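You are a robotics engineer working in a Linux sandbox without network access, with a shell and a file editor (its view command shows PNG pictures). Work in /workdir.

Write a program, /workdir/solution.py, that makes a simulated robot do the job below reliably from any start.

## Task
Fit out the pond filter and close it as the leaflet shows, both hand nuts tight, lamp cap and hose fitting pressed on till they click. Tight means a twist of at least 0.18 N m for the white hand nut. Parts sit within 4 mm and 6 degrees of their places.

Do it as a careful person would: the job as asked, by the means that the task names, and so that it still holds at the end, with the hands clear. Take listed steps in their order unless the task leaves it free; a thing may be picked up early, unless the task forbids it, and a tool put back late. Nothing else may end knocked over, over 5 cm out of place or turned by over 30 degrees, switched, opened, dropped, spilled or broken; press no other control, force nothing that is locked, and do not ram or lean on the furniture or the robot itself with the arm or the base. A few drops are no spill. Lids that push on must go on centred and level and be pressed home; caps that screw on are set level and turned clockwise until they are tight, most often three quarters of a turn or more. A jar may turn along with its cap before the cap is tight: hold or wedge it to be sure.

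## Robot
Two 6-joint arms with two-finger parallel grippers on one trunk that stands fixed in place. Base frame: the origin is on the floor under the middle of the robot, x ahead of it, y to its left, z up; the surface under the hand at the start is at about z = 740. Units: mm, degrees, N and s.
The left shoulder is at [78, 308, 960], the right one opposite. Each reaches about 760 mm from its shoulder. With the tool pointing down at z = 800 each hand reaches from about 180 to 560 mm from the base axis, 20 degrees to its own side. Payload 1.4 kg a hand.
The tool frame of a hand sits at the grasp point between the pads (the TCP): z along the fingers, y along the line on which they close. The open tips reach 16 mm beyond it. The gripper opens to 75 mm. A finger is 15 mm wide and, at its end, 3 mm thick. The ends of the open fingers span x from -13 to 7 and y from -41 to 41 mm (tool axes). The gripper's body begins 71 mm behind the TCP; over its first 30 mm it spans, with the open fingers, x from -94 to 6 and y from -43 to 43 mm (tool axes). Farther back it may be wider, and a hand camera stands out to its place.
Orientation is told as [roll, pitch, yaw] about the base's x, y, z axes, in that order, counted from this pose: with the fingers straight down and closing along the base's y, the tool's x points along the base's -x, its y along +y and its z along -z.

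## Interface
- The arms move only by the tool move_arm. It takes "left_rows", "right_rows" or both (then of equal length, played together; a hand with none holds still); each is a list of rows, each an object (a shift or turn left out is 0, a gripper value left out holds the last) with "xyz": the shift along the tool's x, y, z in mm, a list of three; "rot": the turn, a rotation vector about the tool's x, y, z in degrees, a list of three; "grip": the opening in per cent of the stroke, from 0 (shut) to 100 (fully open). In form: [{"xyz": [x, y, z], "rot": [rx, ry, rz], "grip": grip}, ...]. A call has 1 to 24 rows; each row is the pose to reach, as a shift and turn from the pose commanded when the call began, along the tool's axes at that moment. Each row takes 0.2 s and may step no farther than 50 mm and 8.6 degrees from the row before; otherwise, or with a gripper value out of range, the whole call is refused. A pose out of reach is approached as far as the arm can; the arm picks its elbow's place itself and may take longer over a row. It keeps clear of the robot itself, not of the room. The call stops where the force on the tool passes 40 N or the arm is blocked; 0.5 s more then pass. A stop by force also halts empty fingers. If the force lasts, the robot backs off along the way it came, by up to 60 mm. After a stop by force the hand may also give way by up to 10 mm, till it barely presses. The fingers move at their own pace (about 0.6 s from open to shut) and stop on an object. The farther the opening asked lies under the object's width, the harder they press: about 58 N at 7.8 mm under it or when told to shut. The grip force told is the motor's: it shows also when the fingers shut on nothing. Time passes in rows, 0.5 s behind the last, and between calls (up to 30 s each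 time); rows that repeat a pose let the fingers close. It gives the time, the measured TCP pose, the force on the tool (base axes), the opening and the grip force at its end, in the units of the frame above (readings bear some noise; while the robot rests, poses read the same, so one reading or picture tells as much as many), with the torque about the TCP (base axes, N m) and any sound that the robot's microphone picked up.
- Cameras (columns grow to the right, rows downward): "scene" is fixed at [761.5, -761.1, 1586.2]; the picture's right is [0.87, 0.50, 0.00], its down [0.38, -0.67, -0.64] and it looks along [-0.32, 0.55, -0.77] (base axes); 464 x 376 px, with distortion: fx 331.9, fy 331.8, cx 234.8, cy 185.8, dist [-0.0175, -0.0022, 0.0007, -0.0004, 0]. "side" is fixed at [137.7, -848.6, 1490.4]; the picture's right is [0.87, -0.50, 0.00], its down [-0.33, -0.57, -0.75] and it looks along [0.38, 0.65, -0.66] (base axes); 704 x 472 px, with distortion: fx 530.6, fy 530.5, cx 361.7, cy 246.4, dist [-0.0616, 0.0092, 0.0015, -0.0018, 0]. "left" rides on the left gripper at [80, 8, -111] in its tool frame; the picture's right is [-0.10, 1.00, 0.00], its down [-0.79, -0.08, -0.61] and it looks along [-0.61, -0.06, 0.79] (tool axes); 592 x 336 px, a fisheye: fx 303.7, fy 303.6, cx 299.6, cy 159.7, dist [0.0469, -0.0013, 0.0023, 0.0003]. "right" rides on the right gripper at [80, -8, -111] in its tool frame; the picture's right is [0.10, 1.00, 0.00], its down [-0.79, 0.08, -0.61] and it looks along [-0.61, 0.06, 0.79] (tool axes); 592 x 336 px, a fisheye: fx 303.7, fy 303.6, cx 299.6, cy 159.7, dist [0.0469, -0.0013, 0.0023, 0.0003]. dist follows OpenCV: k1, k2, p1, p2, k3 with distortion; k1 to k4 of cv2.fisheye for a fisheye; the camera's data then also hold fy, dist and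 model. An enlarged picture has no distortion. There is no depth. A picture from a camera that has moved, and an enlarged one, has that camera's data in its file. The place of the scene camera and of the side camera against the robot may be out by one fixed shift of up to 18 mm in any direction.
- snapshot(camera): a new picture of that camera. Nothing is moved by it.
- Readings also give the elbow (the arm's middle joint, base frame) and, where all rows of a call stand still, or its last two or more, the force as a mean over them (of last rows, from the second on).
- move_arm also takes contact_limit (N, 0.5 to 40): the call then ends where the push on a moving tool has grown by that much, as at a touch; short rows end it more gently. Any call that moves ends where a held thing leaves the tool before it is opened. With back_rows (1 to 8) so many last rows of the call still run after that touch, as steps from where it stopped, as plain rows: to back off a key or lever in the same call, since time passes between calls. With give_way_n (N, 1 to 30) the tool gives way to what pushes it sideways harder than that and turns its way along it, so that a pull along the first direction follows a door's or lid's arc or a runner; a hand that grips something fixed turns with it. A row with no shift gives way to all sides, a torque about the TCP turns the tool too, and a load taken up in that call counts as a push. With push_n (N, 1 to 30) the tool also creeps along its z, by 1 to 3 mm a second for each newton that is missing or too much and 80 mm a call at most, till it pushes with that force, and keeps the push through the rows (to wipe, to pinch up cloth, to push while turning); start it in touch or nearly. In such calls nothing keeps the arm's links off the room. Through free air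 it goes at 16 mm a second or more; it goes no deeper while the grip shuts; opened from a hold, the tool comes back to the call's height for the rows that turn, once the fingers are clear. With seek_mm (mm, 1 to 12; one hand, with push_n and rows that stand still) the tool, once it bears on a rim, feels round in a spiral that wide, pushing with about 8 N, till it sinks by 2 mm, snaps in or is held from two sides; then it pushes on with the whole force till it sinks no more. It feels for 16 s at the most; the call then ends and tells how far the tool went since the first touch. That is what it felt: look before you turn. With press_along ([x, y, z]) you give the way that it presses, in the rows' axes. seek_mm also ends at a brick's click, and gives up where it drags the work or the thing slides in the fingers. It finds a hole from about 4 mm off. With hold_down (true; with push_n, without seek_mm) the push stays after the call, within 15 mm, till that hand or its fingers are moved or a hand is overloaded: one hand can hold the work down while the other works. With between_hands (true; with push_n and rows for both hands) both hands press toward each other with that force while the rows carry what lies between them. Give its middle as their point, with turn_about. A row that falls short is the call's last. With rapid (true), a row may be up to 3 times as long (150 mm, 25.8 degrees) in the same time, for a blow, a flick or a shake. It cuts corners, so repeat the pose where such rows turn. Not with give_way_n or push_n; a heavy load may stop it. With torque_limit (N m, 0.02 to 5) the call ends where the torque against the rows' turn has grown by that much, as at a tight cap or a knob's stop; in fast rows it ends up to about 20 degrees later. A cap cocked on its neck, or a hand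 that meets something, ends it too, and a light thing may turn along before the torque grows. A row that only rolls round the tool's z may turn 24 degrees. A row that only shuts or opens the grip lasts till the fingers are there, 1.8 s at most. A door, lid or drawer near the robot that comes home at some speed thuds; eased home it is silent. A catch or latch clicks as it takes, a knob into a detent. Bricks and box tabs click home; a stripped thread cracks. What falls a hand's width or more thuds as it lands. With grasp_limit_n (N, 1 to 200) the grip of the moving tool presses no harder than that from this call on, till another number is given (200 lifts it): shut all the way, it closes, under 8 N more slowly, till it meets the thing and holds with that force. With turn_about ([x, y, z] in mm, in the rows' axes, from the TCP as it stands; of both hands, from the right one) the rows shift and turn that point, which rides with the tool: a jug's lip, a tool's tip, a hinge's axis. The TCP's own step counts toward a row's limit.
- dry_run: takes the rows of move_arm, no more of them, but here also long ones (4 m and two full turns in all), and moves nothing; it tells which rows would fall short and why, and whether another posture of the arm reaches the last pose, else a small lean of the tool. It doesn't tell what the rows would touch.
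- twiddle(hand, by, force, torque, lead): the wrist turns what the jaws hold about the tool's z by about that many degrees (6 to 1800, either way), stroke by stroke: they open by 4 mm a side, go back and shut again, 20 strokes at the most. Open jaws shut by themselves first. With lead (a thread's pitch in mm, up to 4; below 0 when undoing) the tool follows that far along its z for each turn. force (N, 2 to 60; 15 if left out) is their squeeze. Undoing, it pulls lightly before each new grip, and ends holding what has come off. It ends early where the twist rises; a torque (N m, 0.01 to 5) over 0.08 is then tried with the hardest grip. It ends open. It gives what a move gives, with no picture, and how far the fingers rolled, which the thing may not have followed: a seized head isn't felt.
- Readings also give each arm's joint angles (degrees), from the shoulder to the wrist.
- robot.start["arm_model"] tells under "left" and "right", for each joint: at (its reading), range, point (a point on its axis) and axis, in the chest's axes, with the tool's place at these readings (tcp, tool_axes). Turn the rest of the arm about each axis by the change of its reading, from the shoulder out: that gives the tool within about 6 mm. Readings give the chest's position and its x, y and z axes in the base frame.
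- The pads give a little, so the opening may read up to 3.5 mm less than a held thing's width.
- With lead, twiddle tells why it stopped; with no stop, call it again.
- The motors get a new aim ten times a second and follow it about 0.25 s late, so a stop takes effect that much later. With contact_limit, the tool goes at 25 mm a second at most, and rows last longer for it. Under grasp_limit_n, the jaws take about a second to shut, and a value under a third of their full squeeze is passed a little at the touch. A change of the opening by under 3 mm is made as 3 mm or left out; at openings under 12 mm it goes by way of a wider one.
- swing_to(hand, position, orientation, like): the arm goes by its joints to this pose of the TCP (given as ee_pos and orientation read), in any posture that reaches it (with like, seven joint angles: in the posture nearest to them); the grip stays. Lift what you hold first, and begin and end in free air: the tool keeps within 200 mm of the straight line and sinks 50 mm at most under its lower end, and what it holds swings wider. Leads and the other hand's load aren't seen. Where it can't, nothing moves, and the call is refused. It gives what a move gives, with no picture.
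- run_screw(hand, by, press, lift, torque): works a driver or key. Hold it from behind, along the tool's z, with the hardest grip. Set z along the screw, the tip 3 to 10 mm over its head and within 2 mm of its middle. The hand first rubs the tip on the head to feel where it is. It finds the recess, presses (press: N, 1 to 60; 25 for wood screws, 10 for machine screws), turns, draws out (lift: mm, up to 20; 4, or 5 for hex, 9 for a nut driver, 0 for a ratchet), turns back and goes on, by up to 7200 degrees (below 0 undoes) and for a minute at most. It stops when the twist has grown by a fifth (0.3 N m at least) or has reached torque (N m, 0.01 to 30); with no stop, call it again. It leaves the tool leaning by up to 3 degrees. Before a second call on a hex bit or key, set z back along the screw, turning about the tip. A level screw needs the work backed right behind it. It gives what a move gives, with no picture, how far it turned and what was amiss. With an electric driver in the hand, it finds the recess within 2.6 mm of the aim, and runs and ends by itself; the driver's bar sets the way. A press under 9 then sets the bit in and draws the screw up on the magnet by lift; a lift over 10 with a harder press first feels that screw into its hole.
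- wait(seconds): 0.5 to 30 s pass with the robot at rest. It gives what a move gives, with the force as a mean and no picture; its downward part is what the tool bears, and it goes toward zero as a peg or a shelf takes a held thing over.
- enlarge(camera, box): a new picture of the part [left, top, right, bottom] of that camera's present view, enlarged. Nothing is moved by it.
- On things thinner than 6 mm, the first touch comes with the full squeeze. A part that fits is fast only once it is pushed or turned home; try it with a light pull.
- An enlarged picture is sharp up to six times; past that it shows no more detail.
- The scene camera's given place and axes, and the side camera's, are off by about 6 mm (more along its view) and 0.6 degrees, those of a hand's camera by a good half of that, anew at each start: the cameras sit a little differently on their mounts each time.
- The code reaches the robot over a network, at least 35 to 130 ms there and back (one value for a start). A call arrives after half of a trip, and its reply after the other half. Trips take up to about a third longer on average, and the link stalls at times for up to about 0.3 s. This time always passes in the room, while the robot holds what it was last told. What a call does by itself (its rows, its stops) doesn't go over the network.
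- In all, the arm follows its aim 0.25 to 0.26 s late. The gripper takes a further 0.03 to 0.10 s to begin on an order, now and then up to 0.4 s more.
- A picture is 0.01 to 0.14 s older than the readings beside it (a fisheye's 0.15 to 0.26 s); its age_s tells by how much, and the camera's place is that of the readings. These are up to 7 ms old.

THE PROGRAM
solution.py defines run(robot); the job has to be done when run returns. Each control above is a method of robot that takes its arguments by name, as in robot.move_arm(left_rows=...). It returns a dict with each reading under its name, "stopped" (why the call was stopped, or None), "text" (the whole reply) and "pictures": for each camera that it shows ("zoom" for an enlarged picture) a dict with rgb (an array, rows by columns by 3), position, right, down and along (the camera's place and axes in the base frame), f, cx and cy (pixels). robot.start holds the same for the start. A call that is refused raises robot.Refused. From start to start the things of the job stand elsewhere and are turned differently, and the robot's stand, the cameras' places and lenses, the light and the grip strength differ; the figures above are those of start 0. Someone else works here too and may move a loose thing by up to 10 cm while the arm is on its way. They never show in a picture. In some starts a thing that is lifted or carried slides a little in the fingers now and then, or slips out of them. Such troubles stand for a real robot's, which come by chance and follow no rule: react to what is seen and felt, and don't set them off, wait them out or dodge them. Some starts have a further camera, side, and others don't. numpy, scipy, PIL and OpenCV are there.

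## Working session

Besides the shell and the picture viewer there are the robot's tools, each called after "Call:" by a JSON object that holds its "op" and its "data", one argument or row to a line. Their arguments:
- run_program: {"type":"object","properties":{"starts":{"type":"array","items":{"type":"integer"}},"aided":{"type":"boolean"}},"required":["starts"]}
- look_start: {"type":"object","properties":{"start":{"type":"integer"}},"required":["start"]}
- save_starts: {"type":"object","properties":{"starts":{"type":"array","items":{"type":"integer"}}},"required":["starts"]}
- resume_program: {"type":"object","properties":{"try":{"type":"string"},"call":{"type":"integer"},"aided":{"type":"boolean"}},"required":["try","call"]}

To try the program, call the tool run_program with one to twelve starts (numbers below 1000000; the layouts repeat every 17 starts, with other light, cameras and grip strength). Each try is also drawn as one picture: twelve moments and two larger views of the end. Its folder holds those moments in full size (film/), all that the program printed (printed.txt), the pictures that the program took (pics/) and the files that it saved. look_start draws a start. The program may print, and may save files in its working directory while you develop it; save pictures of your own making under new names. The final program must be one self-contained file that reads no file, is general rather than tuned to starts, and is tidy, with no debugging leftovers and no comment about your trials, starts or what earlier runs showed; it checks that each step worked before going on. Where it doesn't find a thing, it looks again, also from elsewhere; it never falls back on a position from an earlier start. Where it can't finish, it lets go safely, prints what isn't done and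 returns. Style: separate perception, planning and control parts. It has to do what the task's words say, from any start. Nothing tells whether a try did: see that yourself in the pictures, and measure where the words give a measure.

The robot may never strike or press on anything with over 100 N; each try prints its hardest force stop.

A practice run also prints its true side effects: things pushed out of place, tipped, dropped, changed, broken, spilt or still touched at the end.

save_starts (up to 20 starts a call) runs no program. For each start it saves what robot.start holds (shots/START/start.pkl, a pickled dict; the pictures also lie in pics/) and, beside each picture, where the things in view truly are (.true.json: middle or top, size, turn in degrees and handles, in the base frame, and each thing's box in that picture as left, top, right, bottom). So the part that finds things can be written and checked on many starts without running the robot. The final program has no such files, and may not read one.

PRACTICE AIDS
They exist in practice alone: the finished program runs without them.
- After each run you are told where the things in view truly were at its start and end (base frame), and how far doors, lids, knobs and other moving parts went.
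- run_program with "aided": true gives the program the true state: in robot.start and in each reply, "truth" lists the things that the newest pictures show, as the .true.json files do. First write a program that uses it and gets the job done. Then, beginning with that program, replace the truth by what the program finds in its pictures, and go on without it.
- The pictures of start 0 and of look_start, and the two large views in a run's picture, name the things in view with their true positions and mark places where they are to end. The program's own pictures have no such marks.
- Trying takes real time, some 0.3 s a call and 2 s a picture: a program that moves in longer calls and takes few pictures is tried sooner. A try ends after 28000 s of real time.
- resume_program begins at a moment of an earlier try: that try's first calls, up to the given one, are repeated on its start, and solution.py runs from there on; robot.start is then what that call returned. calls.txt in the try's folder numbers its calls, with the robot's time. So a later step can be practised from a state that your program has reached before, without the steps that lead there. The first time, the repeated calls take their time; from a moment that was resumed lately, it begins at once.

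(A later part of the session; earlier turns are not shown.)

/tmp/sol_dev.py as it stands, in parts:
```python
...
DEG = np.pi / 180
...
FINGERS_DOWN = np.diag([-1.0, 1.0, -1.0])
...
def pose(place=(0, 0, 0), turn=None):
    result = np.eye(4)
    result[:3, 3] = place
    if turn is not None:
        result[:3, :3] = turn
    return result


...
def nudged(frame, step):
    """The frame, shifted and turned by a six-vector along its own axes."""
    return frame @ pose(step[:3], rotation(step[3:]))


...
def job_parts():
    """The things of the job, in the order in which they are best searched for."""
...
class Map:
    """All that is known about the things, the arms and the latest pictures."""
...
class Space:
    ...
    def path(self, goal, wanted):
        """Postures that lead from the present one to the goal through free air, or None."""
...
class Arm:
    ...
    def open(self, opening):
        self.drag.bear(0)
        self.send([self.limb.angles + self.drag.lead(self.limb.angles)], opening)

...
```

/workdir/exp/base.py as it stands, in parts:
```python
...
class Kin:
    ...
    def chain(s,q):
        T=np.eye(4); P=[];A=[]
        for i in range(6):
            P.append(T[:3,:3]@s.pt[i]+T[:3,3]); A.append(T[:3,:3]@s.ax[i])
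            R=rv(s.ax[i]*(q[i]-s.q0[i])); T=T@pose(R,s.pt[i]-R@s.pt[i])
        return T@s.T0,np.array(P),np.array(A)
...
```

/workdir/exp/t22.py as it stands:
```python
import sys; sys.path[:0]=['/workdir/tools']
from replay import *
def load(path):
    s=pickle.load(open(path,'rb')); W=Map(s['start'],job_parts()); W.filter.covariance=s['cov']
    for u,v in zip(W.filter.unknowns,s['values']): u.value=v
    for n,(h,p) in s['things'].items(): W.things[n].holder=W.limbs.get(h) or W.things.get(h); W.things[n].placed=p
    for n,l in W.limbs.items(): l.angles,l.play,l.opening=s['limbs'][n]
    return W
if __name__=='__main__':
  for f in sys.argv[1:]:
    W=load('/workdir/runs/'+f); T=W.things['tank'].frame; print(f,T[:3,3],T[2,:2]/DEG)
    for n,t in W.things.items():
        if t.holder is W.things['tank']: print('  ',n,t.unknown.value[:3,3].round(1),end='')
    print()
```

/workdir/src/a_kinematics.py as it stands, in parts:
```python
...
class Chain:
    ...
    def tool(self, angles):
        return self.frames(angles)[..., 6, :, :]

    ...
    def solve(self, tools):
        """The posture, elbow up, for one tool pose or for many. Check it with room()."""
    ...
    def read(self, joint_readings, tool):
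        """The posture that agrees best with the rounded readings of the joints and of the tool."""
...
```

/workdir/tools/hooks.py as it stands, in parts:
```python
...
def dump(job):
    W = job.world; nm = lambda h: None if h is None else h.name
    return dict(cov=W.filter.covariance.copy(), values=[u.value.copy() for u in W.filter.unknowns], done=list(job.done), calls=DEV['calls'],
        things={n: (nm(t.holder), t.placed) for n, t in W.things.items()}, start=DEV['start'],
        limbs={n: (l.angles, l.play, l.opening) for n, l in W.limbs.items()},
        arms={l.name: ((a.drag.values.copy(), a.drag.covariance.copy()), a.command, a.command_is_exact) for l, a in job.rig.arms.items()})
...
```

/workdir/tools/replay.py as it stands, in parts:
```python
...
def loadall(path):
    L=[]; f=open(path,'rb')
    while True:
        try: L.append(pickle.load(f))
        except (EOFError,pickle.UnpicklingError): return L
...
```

View /workdir/view/m.png

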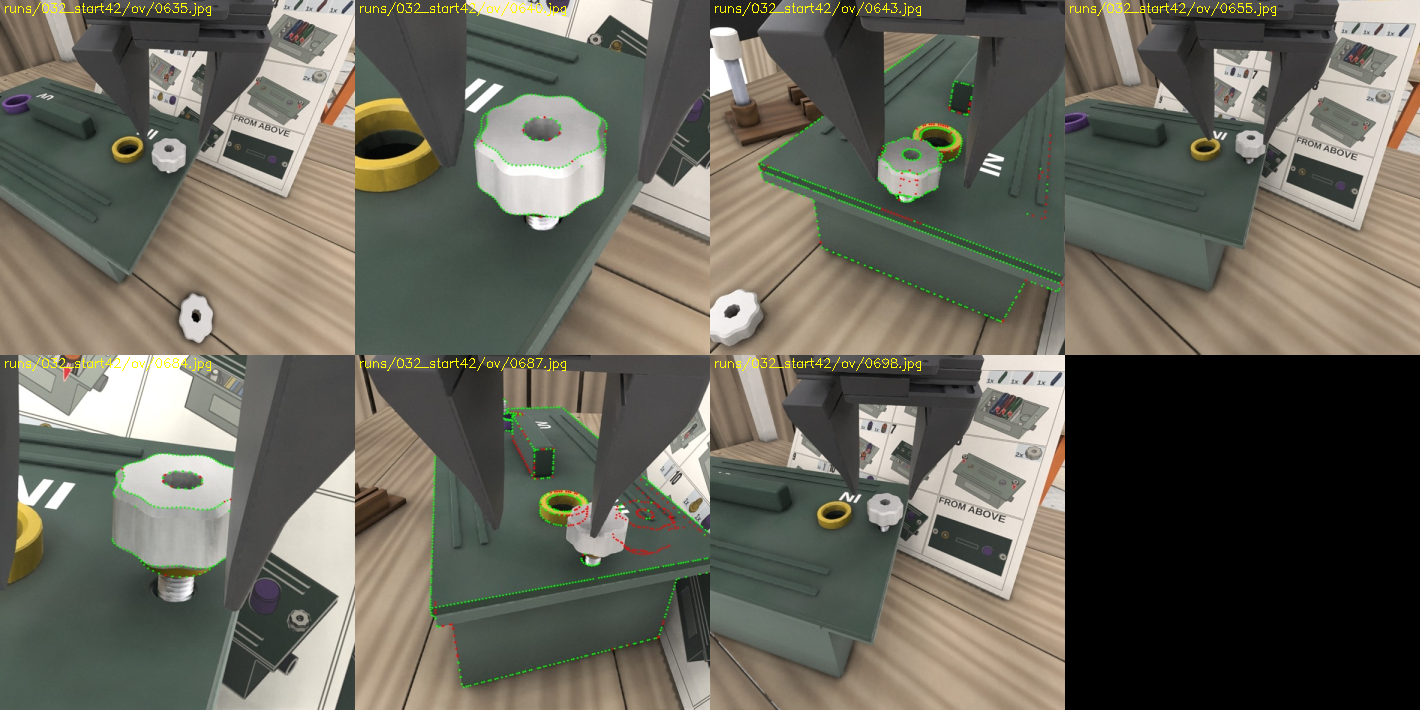

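```bash
cd /workdir && cat src/a_kinematics.py; cat > exp/t35.py <<'EOF'
import sys; sys.path[:0]=['/workdir/tools','/workdir/exp']
from t22 import *
run,a,b=sys.argv[1],int(sys.argv[2]),int(sys.argv[3]); R=loadall(f'runs/{run}/replies.pkl'); side=sys.argv[4]
np.set_printoptions(precision=1,suppress=True,linewidth=220)
fs=sorted(glob.glob(f'runs/{run}/state_*.pkl'),key=lambda f:int(f.split('_')[-1][:-4])); f=[f for f in fs if int(f.split('_')[-1][:-4])<=a][-1]
s=pickle.load(open(f,'rb')); W=load(f); l=W.limbs[side]; cmd=l.chain.tool(s['arms'][side][1])
for n in range(s['calls']+1,b):
    name,k,r=R[n]
    if name=='enlarge': continue
    rows=k.get(side+'_rows'); l.read(r)
    if name=='swing_to' and k['hand']==side: cmd=pose(k['position'],Rotation.from_euler('xyz',k['orientation'],degrees=True).as_matrix()@FINGERS_DOWN)
    if rows:
        P=[nudged(cmd,np.r_[x['xyz'],np.array(x['rot'])*DEG]) for x in rows]; cmd=P[-1]
        if n>=a and len(sys.argv)>5:
            for p in P: print('      ',l.chain.solve(p)/DEG,p[:3,3])
    if n>=a and (rows or name=='swing_to'): print(n,name[:5],len(rows or []),'cmd',l.chain.solve(cmd)/DEG,'is',l.angles/DEG,'dp',(l.chain.tool(l.angles)-cmd)[:3,3],'F',r.get(side+'_mean force',r[side+'_wrist_force']),r[side+'_wrist_torque'],r['time_s'],'STOP'*bool(r['stopped']))
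    if r['stopped']: cmd=l.chain.tool(l.angles)
EOF
python exp/t35.py 032_start42 639 648 right; python exp/t35.py 032_start42 642 643 right v;  python - <<'EOF'
import sys; sys.path[:0]=['/workdir/tools']
from replay import *
R=loadall('/workdir/runs/032_start42/replies.pkl'); print(R[642][2]['text'][:900]); print({k:v for k,v in R[642][1].items() if 'rows' not in k})
EOF
```

```text
def turns(axis, angles):
    """Rotation matrices about one axis, for an array of angles."""
    cross = np.cross(np.eye(3), axis)
    angles = np.asarray(angles)[..., None, None]
    return np.eye(3) + np.sin(angles) * cross + (1 - np.cos(angles)) * (cross @ cross)


def wrapped(angles):
    return (angles + np.pi) % (2 * np.pi) - np.pi


class Chain:
    """An arm's kinematics. Its angles count from the posture with the upper arm up and the hand ahead."""

    ZERO = np.array([0, 0, 90, 0, 90, 0]) * DEG
    AXES = np.array([Z, Y, Y, Y, Z, X])
    TOOL = np.column_stack([-Z, Y, X])
    LEAST_BEND = 7 * DEG
    SHYNESS = np.array([0, 0, 8, 0, 0, 0]) * DEG

    def __init__(self, model, chest):
        ranges = np.array(model["range"]) * DEG
        self.used = np.flatnonzero(ranges[:, 1] > ranges[:, 0])
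        motion, points, axes = np.eye(4), [], []
        for joint, zero in zip(self.used, self.ZERO):
            point, axis = np.add(model["point"][joint], chest), unit(np.array(model["axis"][joint]))
            points.append(apply(motion, point))
            axes.append(motion[:3, :3] @ axis)
            motion = motion @ pose(point, rotation(axis * (zero - model["at"][joint] * DEG))) @ pose(-point)
        self.signs = np.sign((axes * self.AXES).sum(1))
        self.base = np.r_[points[0][:2], points[1][2]]
        wrist = (points[4][0], 0, points[5][2])
        path = [self.base, *points[1:4], wrist, wrist, apply(motion, np.add(model["tcp"], chest))]
        self.links = np.diff(path, axis=0) * [1, 0, 1]
        self.upper, self.fore = (complex(link[0], link[2]) for link in self.links[1:3])
        self.limits = np.sort((ranges[self.used] - self.ZERO[:, None]) * self.signs[:, None], axis=1)
        self.limits[2, 0] = self.LEAST_BEND - np.angle(self.upper / self.fore)

    def frames(self, angles):
        """The frames of the six joints and of the tool, for one posture or for many."""
        angles = np.asarray(angles)
        result = np.zeros(angles.shape[:-1] + (7, 4, 4))
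        result[..., 3, 3] = 1
        turn, place = np.eye(3), self.base
        for joint in range(6):
            turn = turn @ turns(self.AXES[joint], angles[..., joint])
            result[..., joint, :3, :3], result[..., joint, :3, 3] = turn, place
            place = place + turn @ self.links[joint]
        result[..., 6, :3, :3], result[..., 6, :3, 3] = turn @ self.TOOL, place
        return result

    def tool(self, angles):
        return self.frames(angles)[..., 6, :, :]

    def jacobian(self, angles):
        """The tool's step along its own axes for each joint's turn."""
        frames = self.frames(angles)
        axes = np.einsum("jab,jb->ja", frames[:6, :3, :3], self.AXES)
        shifts = np.cross(axes, frames[6, :3, 3] - frames[:6, :3, 3])
        return np.vstack([(shifts @ frames[6, :3, :3]).T, (axes @ frames[6, :3, :3]).T])

    def levers(self, angles, point):
        """How fast a point of the tool rises with each joint's turn."""
        frames = self.frames(angles)
        axes = np.einsum("jab,jb->ja", frames[:6, :3, :3], self.AXES)
        return np.cross(axes, apply(frames[6], point) - frames[:6, :3, 3])[:, 2]

    def solve(self, tools):
        """The posture, elbow up, for one tool pose or for many. Check it with room()."""
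        hand = tools[..., :3, :3] @ self.TOOL.T
        wrist = tools[..., :3, 3] - hand @ self.links[5] - self.base
        heading = np.arctan2(wrist[..., 1], wrist[..., 0])
        hand = turns(Z, -heading) @ hand
        pitch = np.arctan2(-hand[..., 2, 0], hand[..., 0, 0])
        reach = (np.hypot(wrist[..., 0], wrist[..., 1]) - self.links[0, 0] + 1j * wrist[..., 2]
                 - self.links[3, 0] * np.exp(-1j * pitch))
        cosine = (abs(reach) ** 2 - abs(self.upper) ** 2 - abs(self.fore) ** 2) / (2 * abs(self.upper * self.fore))
        elbow = np.arccos(np.clip(cosine, -1, 1)) - np.angle(self.upper / self.fore)
        shoulder = np.angle((self.upper + self.fore * np.exp(-1j * elbow)) / reach)
        return np.stack([heading, shoulder, elbow, wrapped(pitch - shoulder - elbow),
                         np.arcsin(np.clip(hand[..., 1, 0], -1, 1)), np.arctan2(-hand[..., 1, 2], hand[..., 1, 1])], -1)

    def room(self, angles):
        """The angle by which the posture keeps clear of the joints' limits and of a straight elbow."""
        return np.minimum(angles - self.limits[:, 0] - self.SHYNESS, self.limits[:, 1] - angles).min(-1)

    def read(self, joint_readings, tool):
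        """The posture that agrees best with the rounded readings of the joints and of the tool."""
        angles = (np.array(joint_readings)[self.used] * DEG - self.ZERO) * self.signs
        weights = 1 / np.r_[[0.08] * 3, [0.06 * DEG] * 3]
        rows = np.vstack([self.jacobian(angles) * weights[:, None], np.eye(6) / (0.05 * DEG)])
        misses = np.r_[step_between(self.tool(angles), tool) * weights, np.zeros(6)]
        return angles + np.linalg.lstsq(rows, misses, rcond=None)[0]

639 move_ 8 cmd [ 24.1  49.8 -37.3  57.9  -0.3   1.3] is [ 24.1  50.2 -37.4  58.   -0.4   1.2] dp [-0.3 -0.7 -3.3] F [1.1, 1.4, -1.0] [0.0, 0.04, -0.01] 1080.7 
641 move_ 1 cmd [ 24.1  49.8 -37.3  57.8  -0.4   1.2] is [ 24.   50.2 -37.3  58.   -0.4   1.2] dp [-0.8 -1.1 -3.6] F [-1.4, -1.2, -0.8] [-0.02, -0.02, -0.01] 1081.8 
642 move_ 22 cmd [ 23.7  62.2 -61.   85.2  14.7 -88.5] is [ 23.4  64.1 -62.9  80.   14.7 -87. ] dp [23.7  7.5 -5.6] F [3.5, 1.8, 0.1] [0.2, -0.42, -0.08] 1086.8 
644 move_ 8 cmd [ 23.   66.1 -68.9  85.9  14.8 -91.4] is [ 22.8  66.8 -66.6  76.3  14.8 -90.8] dp [ 30.5  10.7 -10. ] F [-10.8, -5.4, -4.0] [0.25, -0.63, 0.03] 1089.8 
645 move_ 9 cmd [ 23.   66.1 -69.2  86.1  14.5 -91.9] is [ 23.   64.8 -67.7  76.2  14.2 -91.6] dp [35.1 14.1 12.8] F [-10.5, -4.3, -4.4] [0.29, -0.67, -0.06] 1092.2 
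646 move_ 9 cmd [ 23.1  65.8 -69.   86.1  14.5 -92.1] is [ 23.1  66.7 -66.8  76.4  14.5 -92.2] dp [ 30.3  13.2 -11.9] F [-7.3, -2.3, -5.6] [0.24, -0.59, 0.04] 1094.6 
647 move_ 9 cmd [ 23.1  66.2 -69.5  86.2  14.4 -92.2] is [ 23.1  67.1 -67.4  76.9  14.4 -91.8] dp [ 29.2  12.1 -12.3] F [-4.1, -0.6, -3.0] [0.24, -0.54, -0.05] 1097.1 
       [ 24.8  52.4 -38.8  59.4   1.6  -3.3] [521.8 -84.6 879.3]
       [ 24.8  52.6 -39.2  59.8   2.6  -7.1] [521.5 -84.5 878.9]
       [ 24.8  52.7 -39.4  60.1   3.7 -11.3] [521.6 -84.8 878.9]
       [ 23.5  52.9 -39.7  60.6   4.9 -16. ] [526.3 -95.  878.9]
       [ 23.4  53.1 -40.2  61.3   6.3 -21.1] [526.4 -95.3 878.8]
       [ 23.4  53.5 -40.9  62.3   7.6 -26.7] [526.6 -95.6 878.8]
       [ 23.3  54.  -41.8  63.6   9.1 -32.8] [526.9 -95.9 878.7]
       [ 23.3  54.6 -43.1  65.2  10.4 -39.3] [527.1 -96.2 878.6]
       [ 23.2  55.4 -44.5  67.2  11.7 -45.9] [527.4 -96.4 878.5]
       [ 23.2  56.3 -46.3  69.3  12.8 -52.6] [527.8 -96.6 878.4]
       [ 23.1  57.3 -48.2  71.7  13.8 -59. ] [528.1 -96.8 878.2]
       [ 23.1  58.3 -50.2  74.1  14.5 -65.1] [528.4 -96.9 878.1]
       [ 23.1  59.4 -52.4  76.5  15.  -70.8] [528.7 -97.  878. ]
       [ 23.1  60.5 -54.5  78.8  15.4 -75.8] [528.9 -97.1 877.8]
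       [ 23.1  61.6 -56.5  81.   15.6 -80.2] [529.1 -97.1 877.7]
       [ 23.1  62.6 -58.4  82.9  15.7 -83.9] [529.3 -97.1 877.6]
       [ 23.   63.5 -60.3  84.6  15.8 -87. ] [529.4 -97.1 877.5]
       [ 23.   64.3 -61.8  86.   15.8 -89.6] [529.5 -97.1 877.4]
       [ 23.   64.3 -61.8  86.   15.8 -89.6] [529.5 -97.1 877.4]
       [ 23.   64.3 -61.8  86.   15.8 -89.6] [529.5 -97.1 877.4]
       [ 23.   64.3 -61.8  86.   15.8 -89.6] [529.5 -97.1 877.4]
       [ 23.7  62.2 -61.   85.2  14.7 -88.5] [531.2 -94.1 892.1]
642 move_ 22 cmd [ 23.7  62.2 -61.   85.2  14.7 -88.5] is [ 23.4  64.1 -62.9  80.   14.7 -87. ] dp [23.7  7.5 -5.6] F [3.5, 1.8, 0.1] [0.2, -0.42, -0.08] 1086.8 
time_s: 1086.8
left_ee_pos: [277.6, 382.9, 1051.8]
left_orientation: [-0.3, -16.7, -9.5]
left_wrist_force: [0.0, -0.1, 0.3]
left_wrist_torque: [-0.02, 0.0, -0.02]
left_gripper_width: 27.1
left_grasp_force: 0.1
left_joint angles: [-21.8, -11.0, 0.0, 97.1, 79.6, 81.1, -30.2]
left_elbow: [31.9, 289.0, 1219.2]
right_ee_pos: [554.9, -86.6, 886.6]
right_orientation: [-8.2, -15.0, 112.5]
right_wrist_force: [3.5, 1.8, 0.1]
right_wrist_torque: [0.2, -0.42, -0.08]
right_gripper_width: 40.9
right_grasp_force: 0.8
right_joint angles: [23.4, 64.1, 0.0, 27.1, 80.0, 75.3, -87.0]
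right_elbow: [296.0, -197.9, 1075.1]
right joints allow a turn about the tool's z of: [0.0, -20.0]
chest position: [0.1, 0.1, 960.1]
chest axes: [[1.0, 0.0, 0.0001], [0.0, 1.0, 0.0], [-0.0001, 0.0, 1.0]]
{}
```

```bash
cd /workdir && cat > exp/t36.py <<'EOF'
import sys; sys.path[:0]=['/workdir/tools','/workdir/exp']
from t22 import *
np.set_printoptions(precision=1,suppress=True,linewidth=220)
rows_out=[]
for d in sorted(sum([glob.glob(f'runs/{r}_start*') for r in sys.argv[1:]],[])):
    R=loadall(d+'/replies.pkl'); W=Map(R[0][2],job_parts())
    cmd={n:l.chain.tool(l.angles) for n,l in W.limbs.items()}
    for n in range(1,len(R)):
        name,k,r=R[n]
        if name=='enlarge': continue
        for side,l in W.limbs.items():
            rows=k.get(side+'_rows')
            if not rows and k.get('hand')!=side: continue
            l.read(r)
            if name=='swing_to': cmd[side]=pose(k['position'],Rotation.from_euler('xyz',k['orientation'],degrees=True).as_matrix()@FINGERS_DOWN)
            else: x=rows[-1]; cmd[side]=nudged(cmd[side],np.r_[x['xyz'],np.array(x['rot'])*DEG])
            if r['stopped']: cmd[side]=l.chain.tool(l.angles); continue
            q=l.chain.solve(cmd[side])/DEG
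            rows_out.append((d[5:],n,side,q,l.angles/DEG,r[side+'_wrist_force'],r[side+'_wrist_torque']))
pickle.dump(rows_out,open('/tmp/joints.pkl','wb'))
last=None
for d,n,side,q,a,F,T in rows_out:
    if abs(q-a).max()>3.2:
        if last and last[0]==d and n-last[1]<12: last=(d,n); continue
        last=(d,n); print(d,n,side[0],q,a-q,F,T)
EOF
python exp/t36.py 030 032 | cut -c1-170 | awk '{print}' > /tmp/o.txt; wc -l /tmp/o.txt; python - <<'EOF'
import pickle,numpy as np
np.set_printoptions(precision=1,suppress=True,linewidth=220)
R=pickle.load(open('/tmp/joints.pkl','rb'))
Q=np.array([r[3] for r in R]); A=np.array([r[4] for r in R]); F=np.array([np.linalg.norm(r[5]) for r in R])
print(len(R))
for lo in range(70,90,3):
    for a,b in ((0,30),(30,60),(60,80),(80,120)):
        m=(Q[:,3]>=lo)&(Q[:,3]<lo+3)&(abs(Q[:,5])>=a)&(abs(Q[:,5])<b)
        print('J4 %d J6 %3d n%4d %5.1f %5.1f'%(lo,a,m.sum(),*(np.percentile((A-Q)[m,3],[0,50]) if m.any() else (0,0))),end=' | ')
    print()
EOF
grep -v "nut" /tmp/o.txt | awk '{print}' | head -70 | sed 's/  */ /g'
```

```text
241 /tmp/o.txt
14670
J4 70 J6   0 n 461  -2.1   0.0 | J4 70 J6  30 n 288  -2.7   0.1 | J4 70 J6  60 n  86  -1.8  -0.3 | J4 70 J6  80 n 334  -2.5   0.1 | 
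J4 73 J6   0 n 358  -1.7   0.1 | J4 73 J6  30 n 206  -1.6   0.1 | J4 73 J6  60 n  94  -2.3  -0.1 | J4 73 J6  80 n 210  -3.3  -0.3 | 
J4 76 J6   0 n 218  -2.3   0.1 | J4 76 J6  30 n  96  -1.4   0.0 | J4 76 J6  60 n  54  -2.3  -0.1 | J4 76 J6  80 n  92  -2.3   0.1 | 
J4 79 J6   0 n 176  -1.5   0.0 | J4 79 J6  30 n 208  -1.5   0.0 | J4 79 J6  60 n  83  -1.9  -0.1 | J4 79 J6  80 n  70  -2.0   0.1 | 
J4 82 J6   0 n  55  -1.4  -0.0 | J4 82 J6  30 n  84  -1.7  -0.0 | J4 82 J6  60 n  60  -2.1  -0.6 | J4 82 J6  80 n  21  -3.1  -0.1 | 
J4 85 J6   0 n   1  -1.0  -1.0 | J4 85 J6  30 n   4  -0.0  -0.0 | J4 85 J6  60 n   9 -10.1  -0.5 | J4 85 J6  80 n  14 -10.0  -9.0 | 
J4 88 J6   0 n   0   0.0   0.0 | J4 88 J6  30 n   0   0.0   0.0 | J4 88 J6  60 n   1  -2.5  -2.5 | J4 88 J6  80 n   2 -10.5  -5.9 | 
030_start23 60 l [-34.9 55. -22.1 48. 8.9 -29. ] [-0. -4. -1.7 -2.7 0.8 -0. ] [0.2, 0.8, 9.4] [0.03, -0.03, 0.03]
030_start23 112 r [ 26.4 49.3 -13.4 48.9 -6.7 24.6] [-0. -3.4 -2.1 -1.3 -0. -0. ] [1.0, -0.3, 9.7] [0.02, 0.05, 0.03]
030_start23 152 l [-30.6 53.7 -25.9 48.5 10. -24.3] [-0.1 -2. -1.5 -4.8 1.4 -0. ] [4.1, -1.8, 1.7] [-0.02, -0.24, -0.05]
030_start23 189 l [-34.8 41.7 -7.7 49.1 9.1 -32.9] [-0. -1.9 -1.4 -3.5 1. -0.2] [2.1, -1.0, 2.8] [-0.04, -0.14, -0.06]
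030_start23 229 l [-31.8 51. -17.8 47.9 7.7 -26.4] [-0. -3.3 -1.8 -2.3 0.8 0.1] [0.3, 0.2, 9.1] [-0.04, -0.13, -0.01]
030_start23 269 l [-38.3 50.9 -15.8 40.5 13.3 -30.7] [-0.1 -3.5 -2. -3.2 1.9 0. ] [-0.7, 0.7, 8.5] [0.06, 0.31, 0.05]
030_start23 308 l [-42.7 51.6 -13.8 34.1 18.8 -32.4] [-0.1 -3.6 -2.4 -3.8 2.2 0. ] [2.2, -1.7, 9.2] [0.14, 0.15, 0.06]
030_start23 373 r [ 31.6 39.8 3.7 30.4 -14. 27.2] [-0. -3.4 -1.9 -3.5 -1.6 -0.1] [-1.5, -0.4, 7.3] [-0.06, 0.33, -0.03]
030_start23 431 r [ 22.6 50.9 -16.9 54.9 5.5 -38.1] [-0.1 -3.6 -1.7 0.5 -0.7 -0.1] [0.9, 1.4, 10.7] [-0.14, 0.09, -0.02]
030_start23 498 r [ 20.4 47.9 -11.4 41.3 -7.6 18. ] [ 0. -3.6 -1.5 -3. -0.6 -0.1] [-0.7, -0.8, 8.1] [-0.02, -0.18, -0.01]
030_start23 653 r [ 42.3 59.8 -42.3 51.9 0.7 -2.8] [-0.1 -3.6 -1.8 -3.5 0.3 -0.1] [3.7, 3.1, 11.0] [-0.08, 0.25, 0.0]
030_start23 828 l [-25.6 58. -47.8 74.5 -3.9 2.3] [ 0.3 -0.9 0.8 0.5 1.7 -3.5] [-6.0, 1.2, -0.9] [0.41, -0.28, 0.46]
030_start23 1025 r [ 13.3 50.5 -33.6 74.3 -0.6 6.1] [ 0.5 -0.6 0.6 -0.2 -0. -3.2] [-7.3, -1.3, -0.6] [0.12, -0.11, 0.46]
030_start23 1069 r [ 6. 39.4 -0.2 52.2 26.1 96.7] [ 0.1 -2.2 -1.4 -0.8 3.5 -0.1] [-3.7, -0.2, 5.5] [-0.02, -0.11, 0.01]
030_start23 1102 l [ -23.3 53.1 -29.6 74.7 -5.7 -109.2] [-0. -4. -2.8 -1.9 -3.7 -0.1] [4.2, -1.6, 13.4] [0.12, -0.06, -0.01]
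030_start23 1137 r [ 26.8 48.3 -22.7 69.1 2.5 -78.5] [ 0.1 -3.3 -2. 0.9 -2.5 -0.1] [0.0, -0.3, 10.2] [0.01, 0.07, 0.02]
030_start24 72 l [-24.9 45. -7. 53.9 -0.4 -26.1] [ 0. -3. -1.4 3.5 -1.6 0. ] [1.6, -1.4, 11.4] [0.05, 0.19, -0.01]
030_start24 112 r [ 40.7 53.7 -23. 56.8 -7.9 40.2] [ 0. -3.5 -1.6 0.7 0.7 -0. ] [1.3, 0.4, 10.0] [-0.05, 0.16, 0.01]
030_start24 149 l [-25.8 47.6 -9.3 56.3 -5.8 62.7] [ 0.1 -4.2 -2.3 2.9 2.9 0.1] [0.4, 0.7, 15.3] [-0.02, 0.07, -0.02]
030_start24 278 l [-28.1 32.4 13.6 45.2 -4. 15.1] [-0.1 -3.4 -2. 2.9 0.5 -0.1] [1.9, -0.7, 14.0] [0.16, 0.05, -0.04]
030_start24 314 l [-25.7 35.2 9.8 45.7 -9.6 47.4] [-0. -3.7 -2.3 0.7 1.4 -0. ] [2.2, 0.2, 14.1] [0.15, 0.18, -0.01]
030_start24 488 l [-42. 58.5 -26.3 59.6 -13.1 49.7] [-0. -5.4 -2.9 -1.6 -0.8 -0.2] [2.7, -2.7, 17.4] [-0.19, -0.13, 0.03]
030_start24 679 r [ 56.9 54.6 -31.5 37. -6.7 10.4] [ 0.1 -3.3 -1.6 -3.7 -0.2 0.1] [-3.0, -3.5, 5.8] [-0.01, 0.09, 0.02]
030_start24 1018 r [ 30.2 44.6 -22.5 68.4 -2.9 7.9] [ 0.7 -1. 0.4 -0.2 -0.1 -3.5] [-3.9, -3.5, -0.2] [0.07, -0.02, 0.49]
030_start24 1119 r [ 55.5 24.8 37.4 -34.8 -8.7 6.3] [ 0.1 -1.7 -0.9 -3.6 0. 0.1] [-0.2, -1.6, 3.5] [0.07, -0.07, -0.01]
030_start24 1150 l [-23.8 39.2 -10.2 64. -2.5 4.1] [ 0.1 -3.1 -2. 3.3 0.1 0.1] [-0.5, -0.7, 10.8] [0.06, 0.03, -0.02]
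030_start24 1189 r [ 32.8 48.1 -23.2 67. -4.8 62.2] [ 0.2 -3.5 -1.6 1.8 2.1 0.1] [0.3, -0.4, 10.5] [-0.03, 0.08, 0.05]
030_start25 59 r [ 35.3 51.2 -16.6 41.9 -10.3 32. ] [ 0.1 -3.6 -2.3 -3.4 -1.6 0.1] [2.8, 1.6, 11.3] [-0.07, 0.07, 0.01]
030_start25 100 l [-25.9 51. -16.8 43.6 8. -26.8] [ 0. -3.2 -1.8 -2.6 0.6 0. ] [1.7, -0.4, 7.2] [0.03, 0.31, 0.0]
030_start25 145 l [-30.6 50.4 -9.6 25.6 -36.6 45.1] [-0. -3.2 -1.7 -3.4 -2.6 -0. ] [0.4, 1.4, 7.7] [0.08, 0.0, -0.04]
030_start25 206 l [-36.7 60.1 -25.6 23.8 13.2 -19.6] [-0. -3.9 -2.3 -4.9 1.1 -0. ] [0.8, 0.0, 9.3] [0.15, 0.02, -0.02]
030_start25 254 l [-37.4 53.9 -17.3 24.7 3.5 -9. ] [ 0.1 -3.6 -1.9 -4. 0.3 -0. ] [-0.4, 1.0, 7.4] [0.14, -0.01, 0.02]
030_start26 113 l [-35.2 51.1 -16.1 40.4 7.8 -24. ] [-0.1 -3.5 -2. -2.7 0.5 0. ] [-0.9, 1.4, 8.1] [0.02, -0.01, 0.01]
030_start26 150 l [-18.3 51.6 -19.2 42.1 2.1 -8.5] [-0. -3.3 -2. -2.3 0.1 -0. ] [2.8, -1.0, 8.9] [0.03, -0.1, -0.03]
030_start26 189 l [-19.5 46.6 -8.1 48. 1.2 -10.1] [ 0.1 -4.6 -2.4 2.1 -0.4 0.1] [1.2, -0.6, 15.7] [-0.14, 0.0, 0.02]
030_start26 223 l [-18.7 48. -9.5 43.8 1.8 -9.5] [-0. -4.8 -2.7 -2.1 -0.1 0. ] [1.1, -0.2, 13.6] [0.06, 0.16, 0.02]
030_start26 266 l [-24.8 49.2 -16. 46.5 3.2 -15.2] [ 0. -3.3 -2.2 -1.3 0. 0.1] [-1.1, -0.3, 8.3] [0.08, 0.04, -0.05]
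030_start26 314 l [-28.3 52. -20.5 49.2 4. -18.7] [-0.1 -3.5 -2.5 -1. 0.1 -0. ] [0.8, -2.0, 8.9] [0.09, 0.09, -0.01]
030_start26 370 l [-33.1 48.9 -13.7 40.5 7.1 -22.2] [-0. -3.4 -2.4 -2.1 0.4 0. ] [-0.6, -0.2, 9.6] [0.05, 0.08, 0.01]
030_start26 403 l [-39.1 53.7 -20.3 40.1 4.5 -14.1] [-0.2 -3.6 -2.6 -2.4 0.5 -0.1] [-0.1, -0.1, 9.0] [0.06, 0.05, -0.03]
030_start26 465 r [ 32.2 53.9 -20.2 40.8 -11.8 22. ] [ 0. -3.7 -2. -3.6 -1.1 -0. ] [2.1, 2.1, 10.0] [0.03, -0.19, 0.04]
030_start26 504 l [-41.2 52.6 -21.5 49.5 7. -31.3] [ 0.1 -3.4 -2.2 -0.7 -0.1 0. ] [1.9, -1.1, 10.3] [0.13, 0.18, 0.01]
030_start26 863 l [-13.2 48.9 -31.7 62.9 -1. -4.3] [ 0.4 -0.1 0. 0.5 1.3 -3.2] [-0.3, 0.8, -0.2] [0.13, 0.02, 0.41]
030_start26 1134 r [ 28.4 53.8 -41. 71.5 -2.3 -5.7] [ 0.2 -0.6 1.4 0.5 1.2 -3.3] [-9.3, -5.8, -0.3] [0.24, 0.12, 0.46]
030_start26 1173 r [ 19.8 50.1 -17.8 57.4 25. 104.7] [-0.1 -3.1 -1. -1.3 3.4 -0.3] [1.1, -0.2, 7.4] [-0.13, -0.1, -0.01]
030_start26 1253 l [-18.8 56.8 -39.8 69.5 -1.6 5.8] [-0.1 -4. -2.2 1.1 0.2 -0.3] [-1.7, 0.1, 10.6] [0.02, -0.01, -0.02]
030_start26 1289 r [ 26.6 53.5 -29.7 71.8 2.4 109.6] [-0.1 -3.7 -2. -1.6 3.2 -0.1] [0.6, 0.3, 8.7] [-0.02, 0.02, 0.07]
030_start27 108 r [24.2 41.1 -1.2 47.2 -1.8 27. ] [ 0.1 -2.9 -1.4 3.9 1.5 0. ] [-0.8, -1.3, 10.8] [-0.06, 0.26, 0.01]
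030_start27 146 l [-37. 52.1 -15.3 49.1 10. -34.4] [-0.1 -4.9 -2.7 -3.5 1.6 -0. ] [0.4, 0.3, 12.8] [0.2, -0.19, 0.0]
030_start27 183 l [-40.4 47.2 -9.2 55. 5.3 -40. ] [-0. -4.4 -2.3 1.3 -1.5 0.1] [-0.8, -0.8, 14.2] [-0.11, -0.25, 0.01]
030_start27 220 r [ 42.6 47.6 -10.3 47.6 -10.3 44.4] [ 0. -4.6 -2.5 -2.1 -0.2 -0. ] [0.6, 0.7, 14.1] [-0.06, -0.17, 0.05]
030_start27 433 l [-52.9 56.2 -21.8 31.9 2.7 -6.7] [-0.2 -2.3 -2.5 -5.8 0.4 0.1] [-0.2, -1.8, 5.5] [-0.1, -0.13, 0.0]
030_start27 1039 r [12.1 28.3 2.3 55.8 -0.5 0.1] [ 0.6 -0.6 1.2 -0.3 0.1 -3.2] [-6.8, -2.2, -0.1] [0.09, -0.15, 0.41]
030_start27 1168 r [-16.1 -10.8 8. 77.9 8.3 -23.7] [ 1.8 -0.3 0.3 -2.3 -3.4 2.9] [3.0, 0.8, 3.7] [-0.06, -0.07, -0.06]
030_start28 125 l [-36.7 48.4 -13.5 53.5 5.6 -32.8] [-0.1 -3.2 -1.6 1.5 -0.9 0. ] [0.8, -0.1, 10.3] [0.04, 0.12, 0.05]
030_start28 162 l [-24.6 45.9 -6.4 55.7 -2.9 68.8] [ 0. -4.4 -2.1 2.4 3. 0. ] [0.0, 0.7, 15.5] [-0.12, 0.2, 0.04]
030_start28 226 l [-20.9 30.7 16.2 45.4 1.6 -16.9] [ 0. -3.4 -1.8 2.6 -1.7 -0.1] [-0.7, 1.1, 13.3] [0.08, 0.06, 0.01]
030_start28 261 l [-23.6 35.6 8.3 47.2 -5. 39.8] [-0. -3.8 -2. 1.2 1.4 -0.1] [0.1, -0.8, 14.0] [-0.19, -0.13, -0.03]
030_start28 356 l [-36.3 25.9 24.9 22. 15.4 -29.1] [-0. -2.6 -1.8 -3.4 1.1 0.1] [-0.6, 0.3, 9.0] [0.08, 0.05, 0.04]
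030_start28 448 l [-42.7 49.2 -14.3 53. -9.7 49.5] [ 0.1 -3.5 -1.7 -1. -0.4 0.1] [-0.4, -0.2, 9.9] [-0.14, 0.09, 0.02]
030_start28 496 l [-42.9 45.4 -5.7 36.2 17.6 -35.6] [ 0. -3.3 -2.2 -3.1 1.6 0.2] [1.4, -1.7, 8.8] [0.11, -0.04, -0.02]
030_start28 1049 r [ 32.5 40. -15.9 62.5 3.5 8.4] [ 0.9 -0.4 0.6 -0.2 -0.1 -3.2] [-2.3, -1.2, 0.0] [0.02, -0.1, 0.45]
030_start28 1125 r [ 64.4 46.7 30.7 -76.9 -19.7 0.3] [ 0. -1.8 -0.5 -3.2 -0.1 0.2] [-0.5, -0.6, 3.8] [0.01, 0.01, -0.09]
030_start28 1154 l [-21.2 38.4 -8.3 63.8 1.2 -2.7] [ 0.1 -3.5 -1.6 2.6 -0.3 0.1] [2.8, -1.3, 12.7] [-0.02, 0.03, 0.02]
030_start28 1192 r [ 44.8 46.8 -20.7 63.3 5.8 -55.7] [ 0.1 -3.6 -1.5 1.6 -2.2 0.1] [1.4, 2.1, 12.2] [-0.06, 0.07, 0.0]
030_start29 126 l [-32.4 50.7 -17. 51. 7.3 -33.8] [-0.1 -3.2 -1.8 -1. 0. 0.1] [2.4, -2.4, 9.7] [0.08, 0.23, -0.03]
030_start29 162 l [-16. 37.3 -0.7 42.2 6.4 -21.4] [ 0.2 -2.2 -1.5 -3.9 0.6 0.1] [1.9, -0.1, 1.9] [0.0, -0.17, 0.02]
030_start29 235 l [-16.9 37.7 5.6 48.6 0.6 -18.5] [ 0.1 -3.6 -2.2 2.9 -1.7 0. ] [2.0, 0.1, 15.1] [0.09, 0.09, -0.03]
030_start29 274 l [-18.8 42.4 -1.6 50.1 -7.3 39.2] [ 0.1 -4.1 -2.7 1.2 1.3 0.1] [2.1, -0.5, 15.6] [-0.18, -0.07, 0.01]
030_start29 476 l [-35.4 51.3 -11.2 44.1 -6.7 18.4] [ 0.1 -5.5 -3.6 -4.2 -1.7 -0.2] [2.0, -1.5, 16.3] [0.01, -0.16, 0.01]
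```

```bash
cd /workdir; wc -l src/*.py; ls runs | tail -15; cat tools/build.sh; cat dev.json
```

```text
   102 src/a_head.py
    95 src/a_kinematics.py
   156 src/b_solids.py
    60 src/c_robot.py
   164 src/c_things.py
   296 src/d_vision.py
   146 src/e_filter.py
   172 src/f_map.py
   246 src/g_search.py
   357 src/h_plan.py
    32 src/h_tasks.py
   225 src/i_arm.py
    79 src/j_rig.py
   268 src/k_handling.py
    76 src/k_screwing.py
   160 src/l_job.py
  2634 total
030_start27
030_start28
030_start29
030_start30
030_start31
031_start29
032_start34
032_start35
032_start36
032_start37
032_start38
032_start42
032_start44
032_start46
032_start48
#!/bin/bash
cd /workdir; cat src/*.py "$@" > solution.py; python3 -m py_compile solution.py
{}
```

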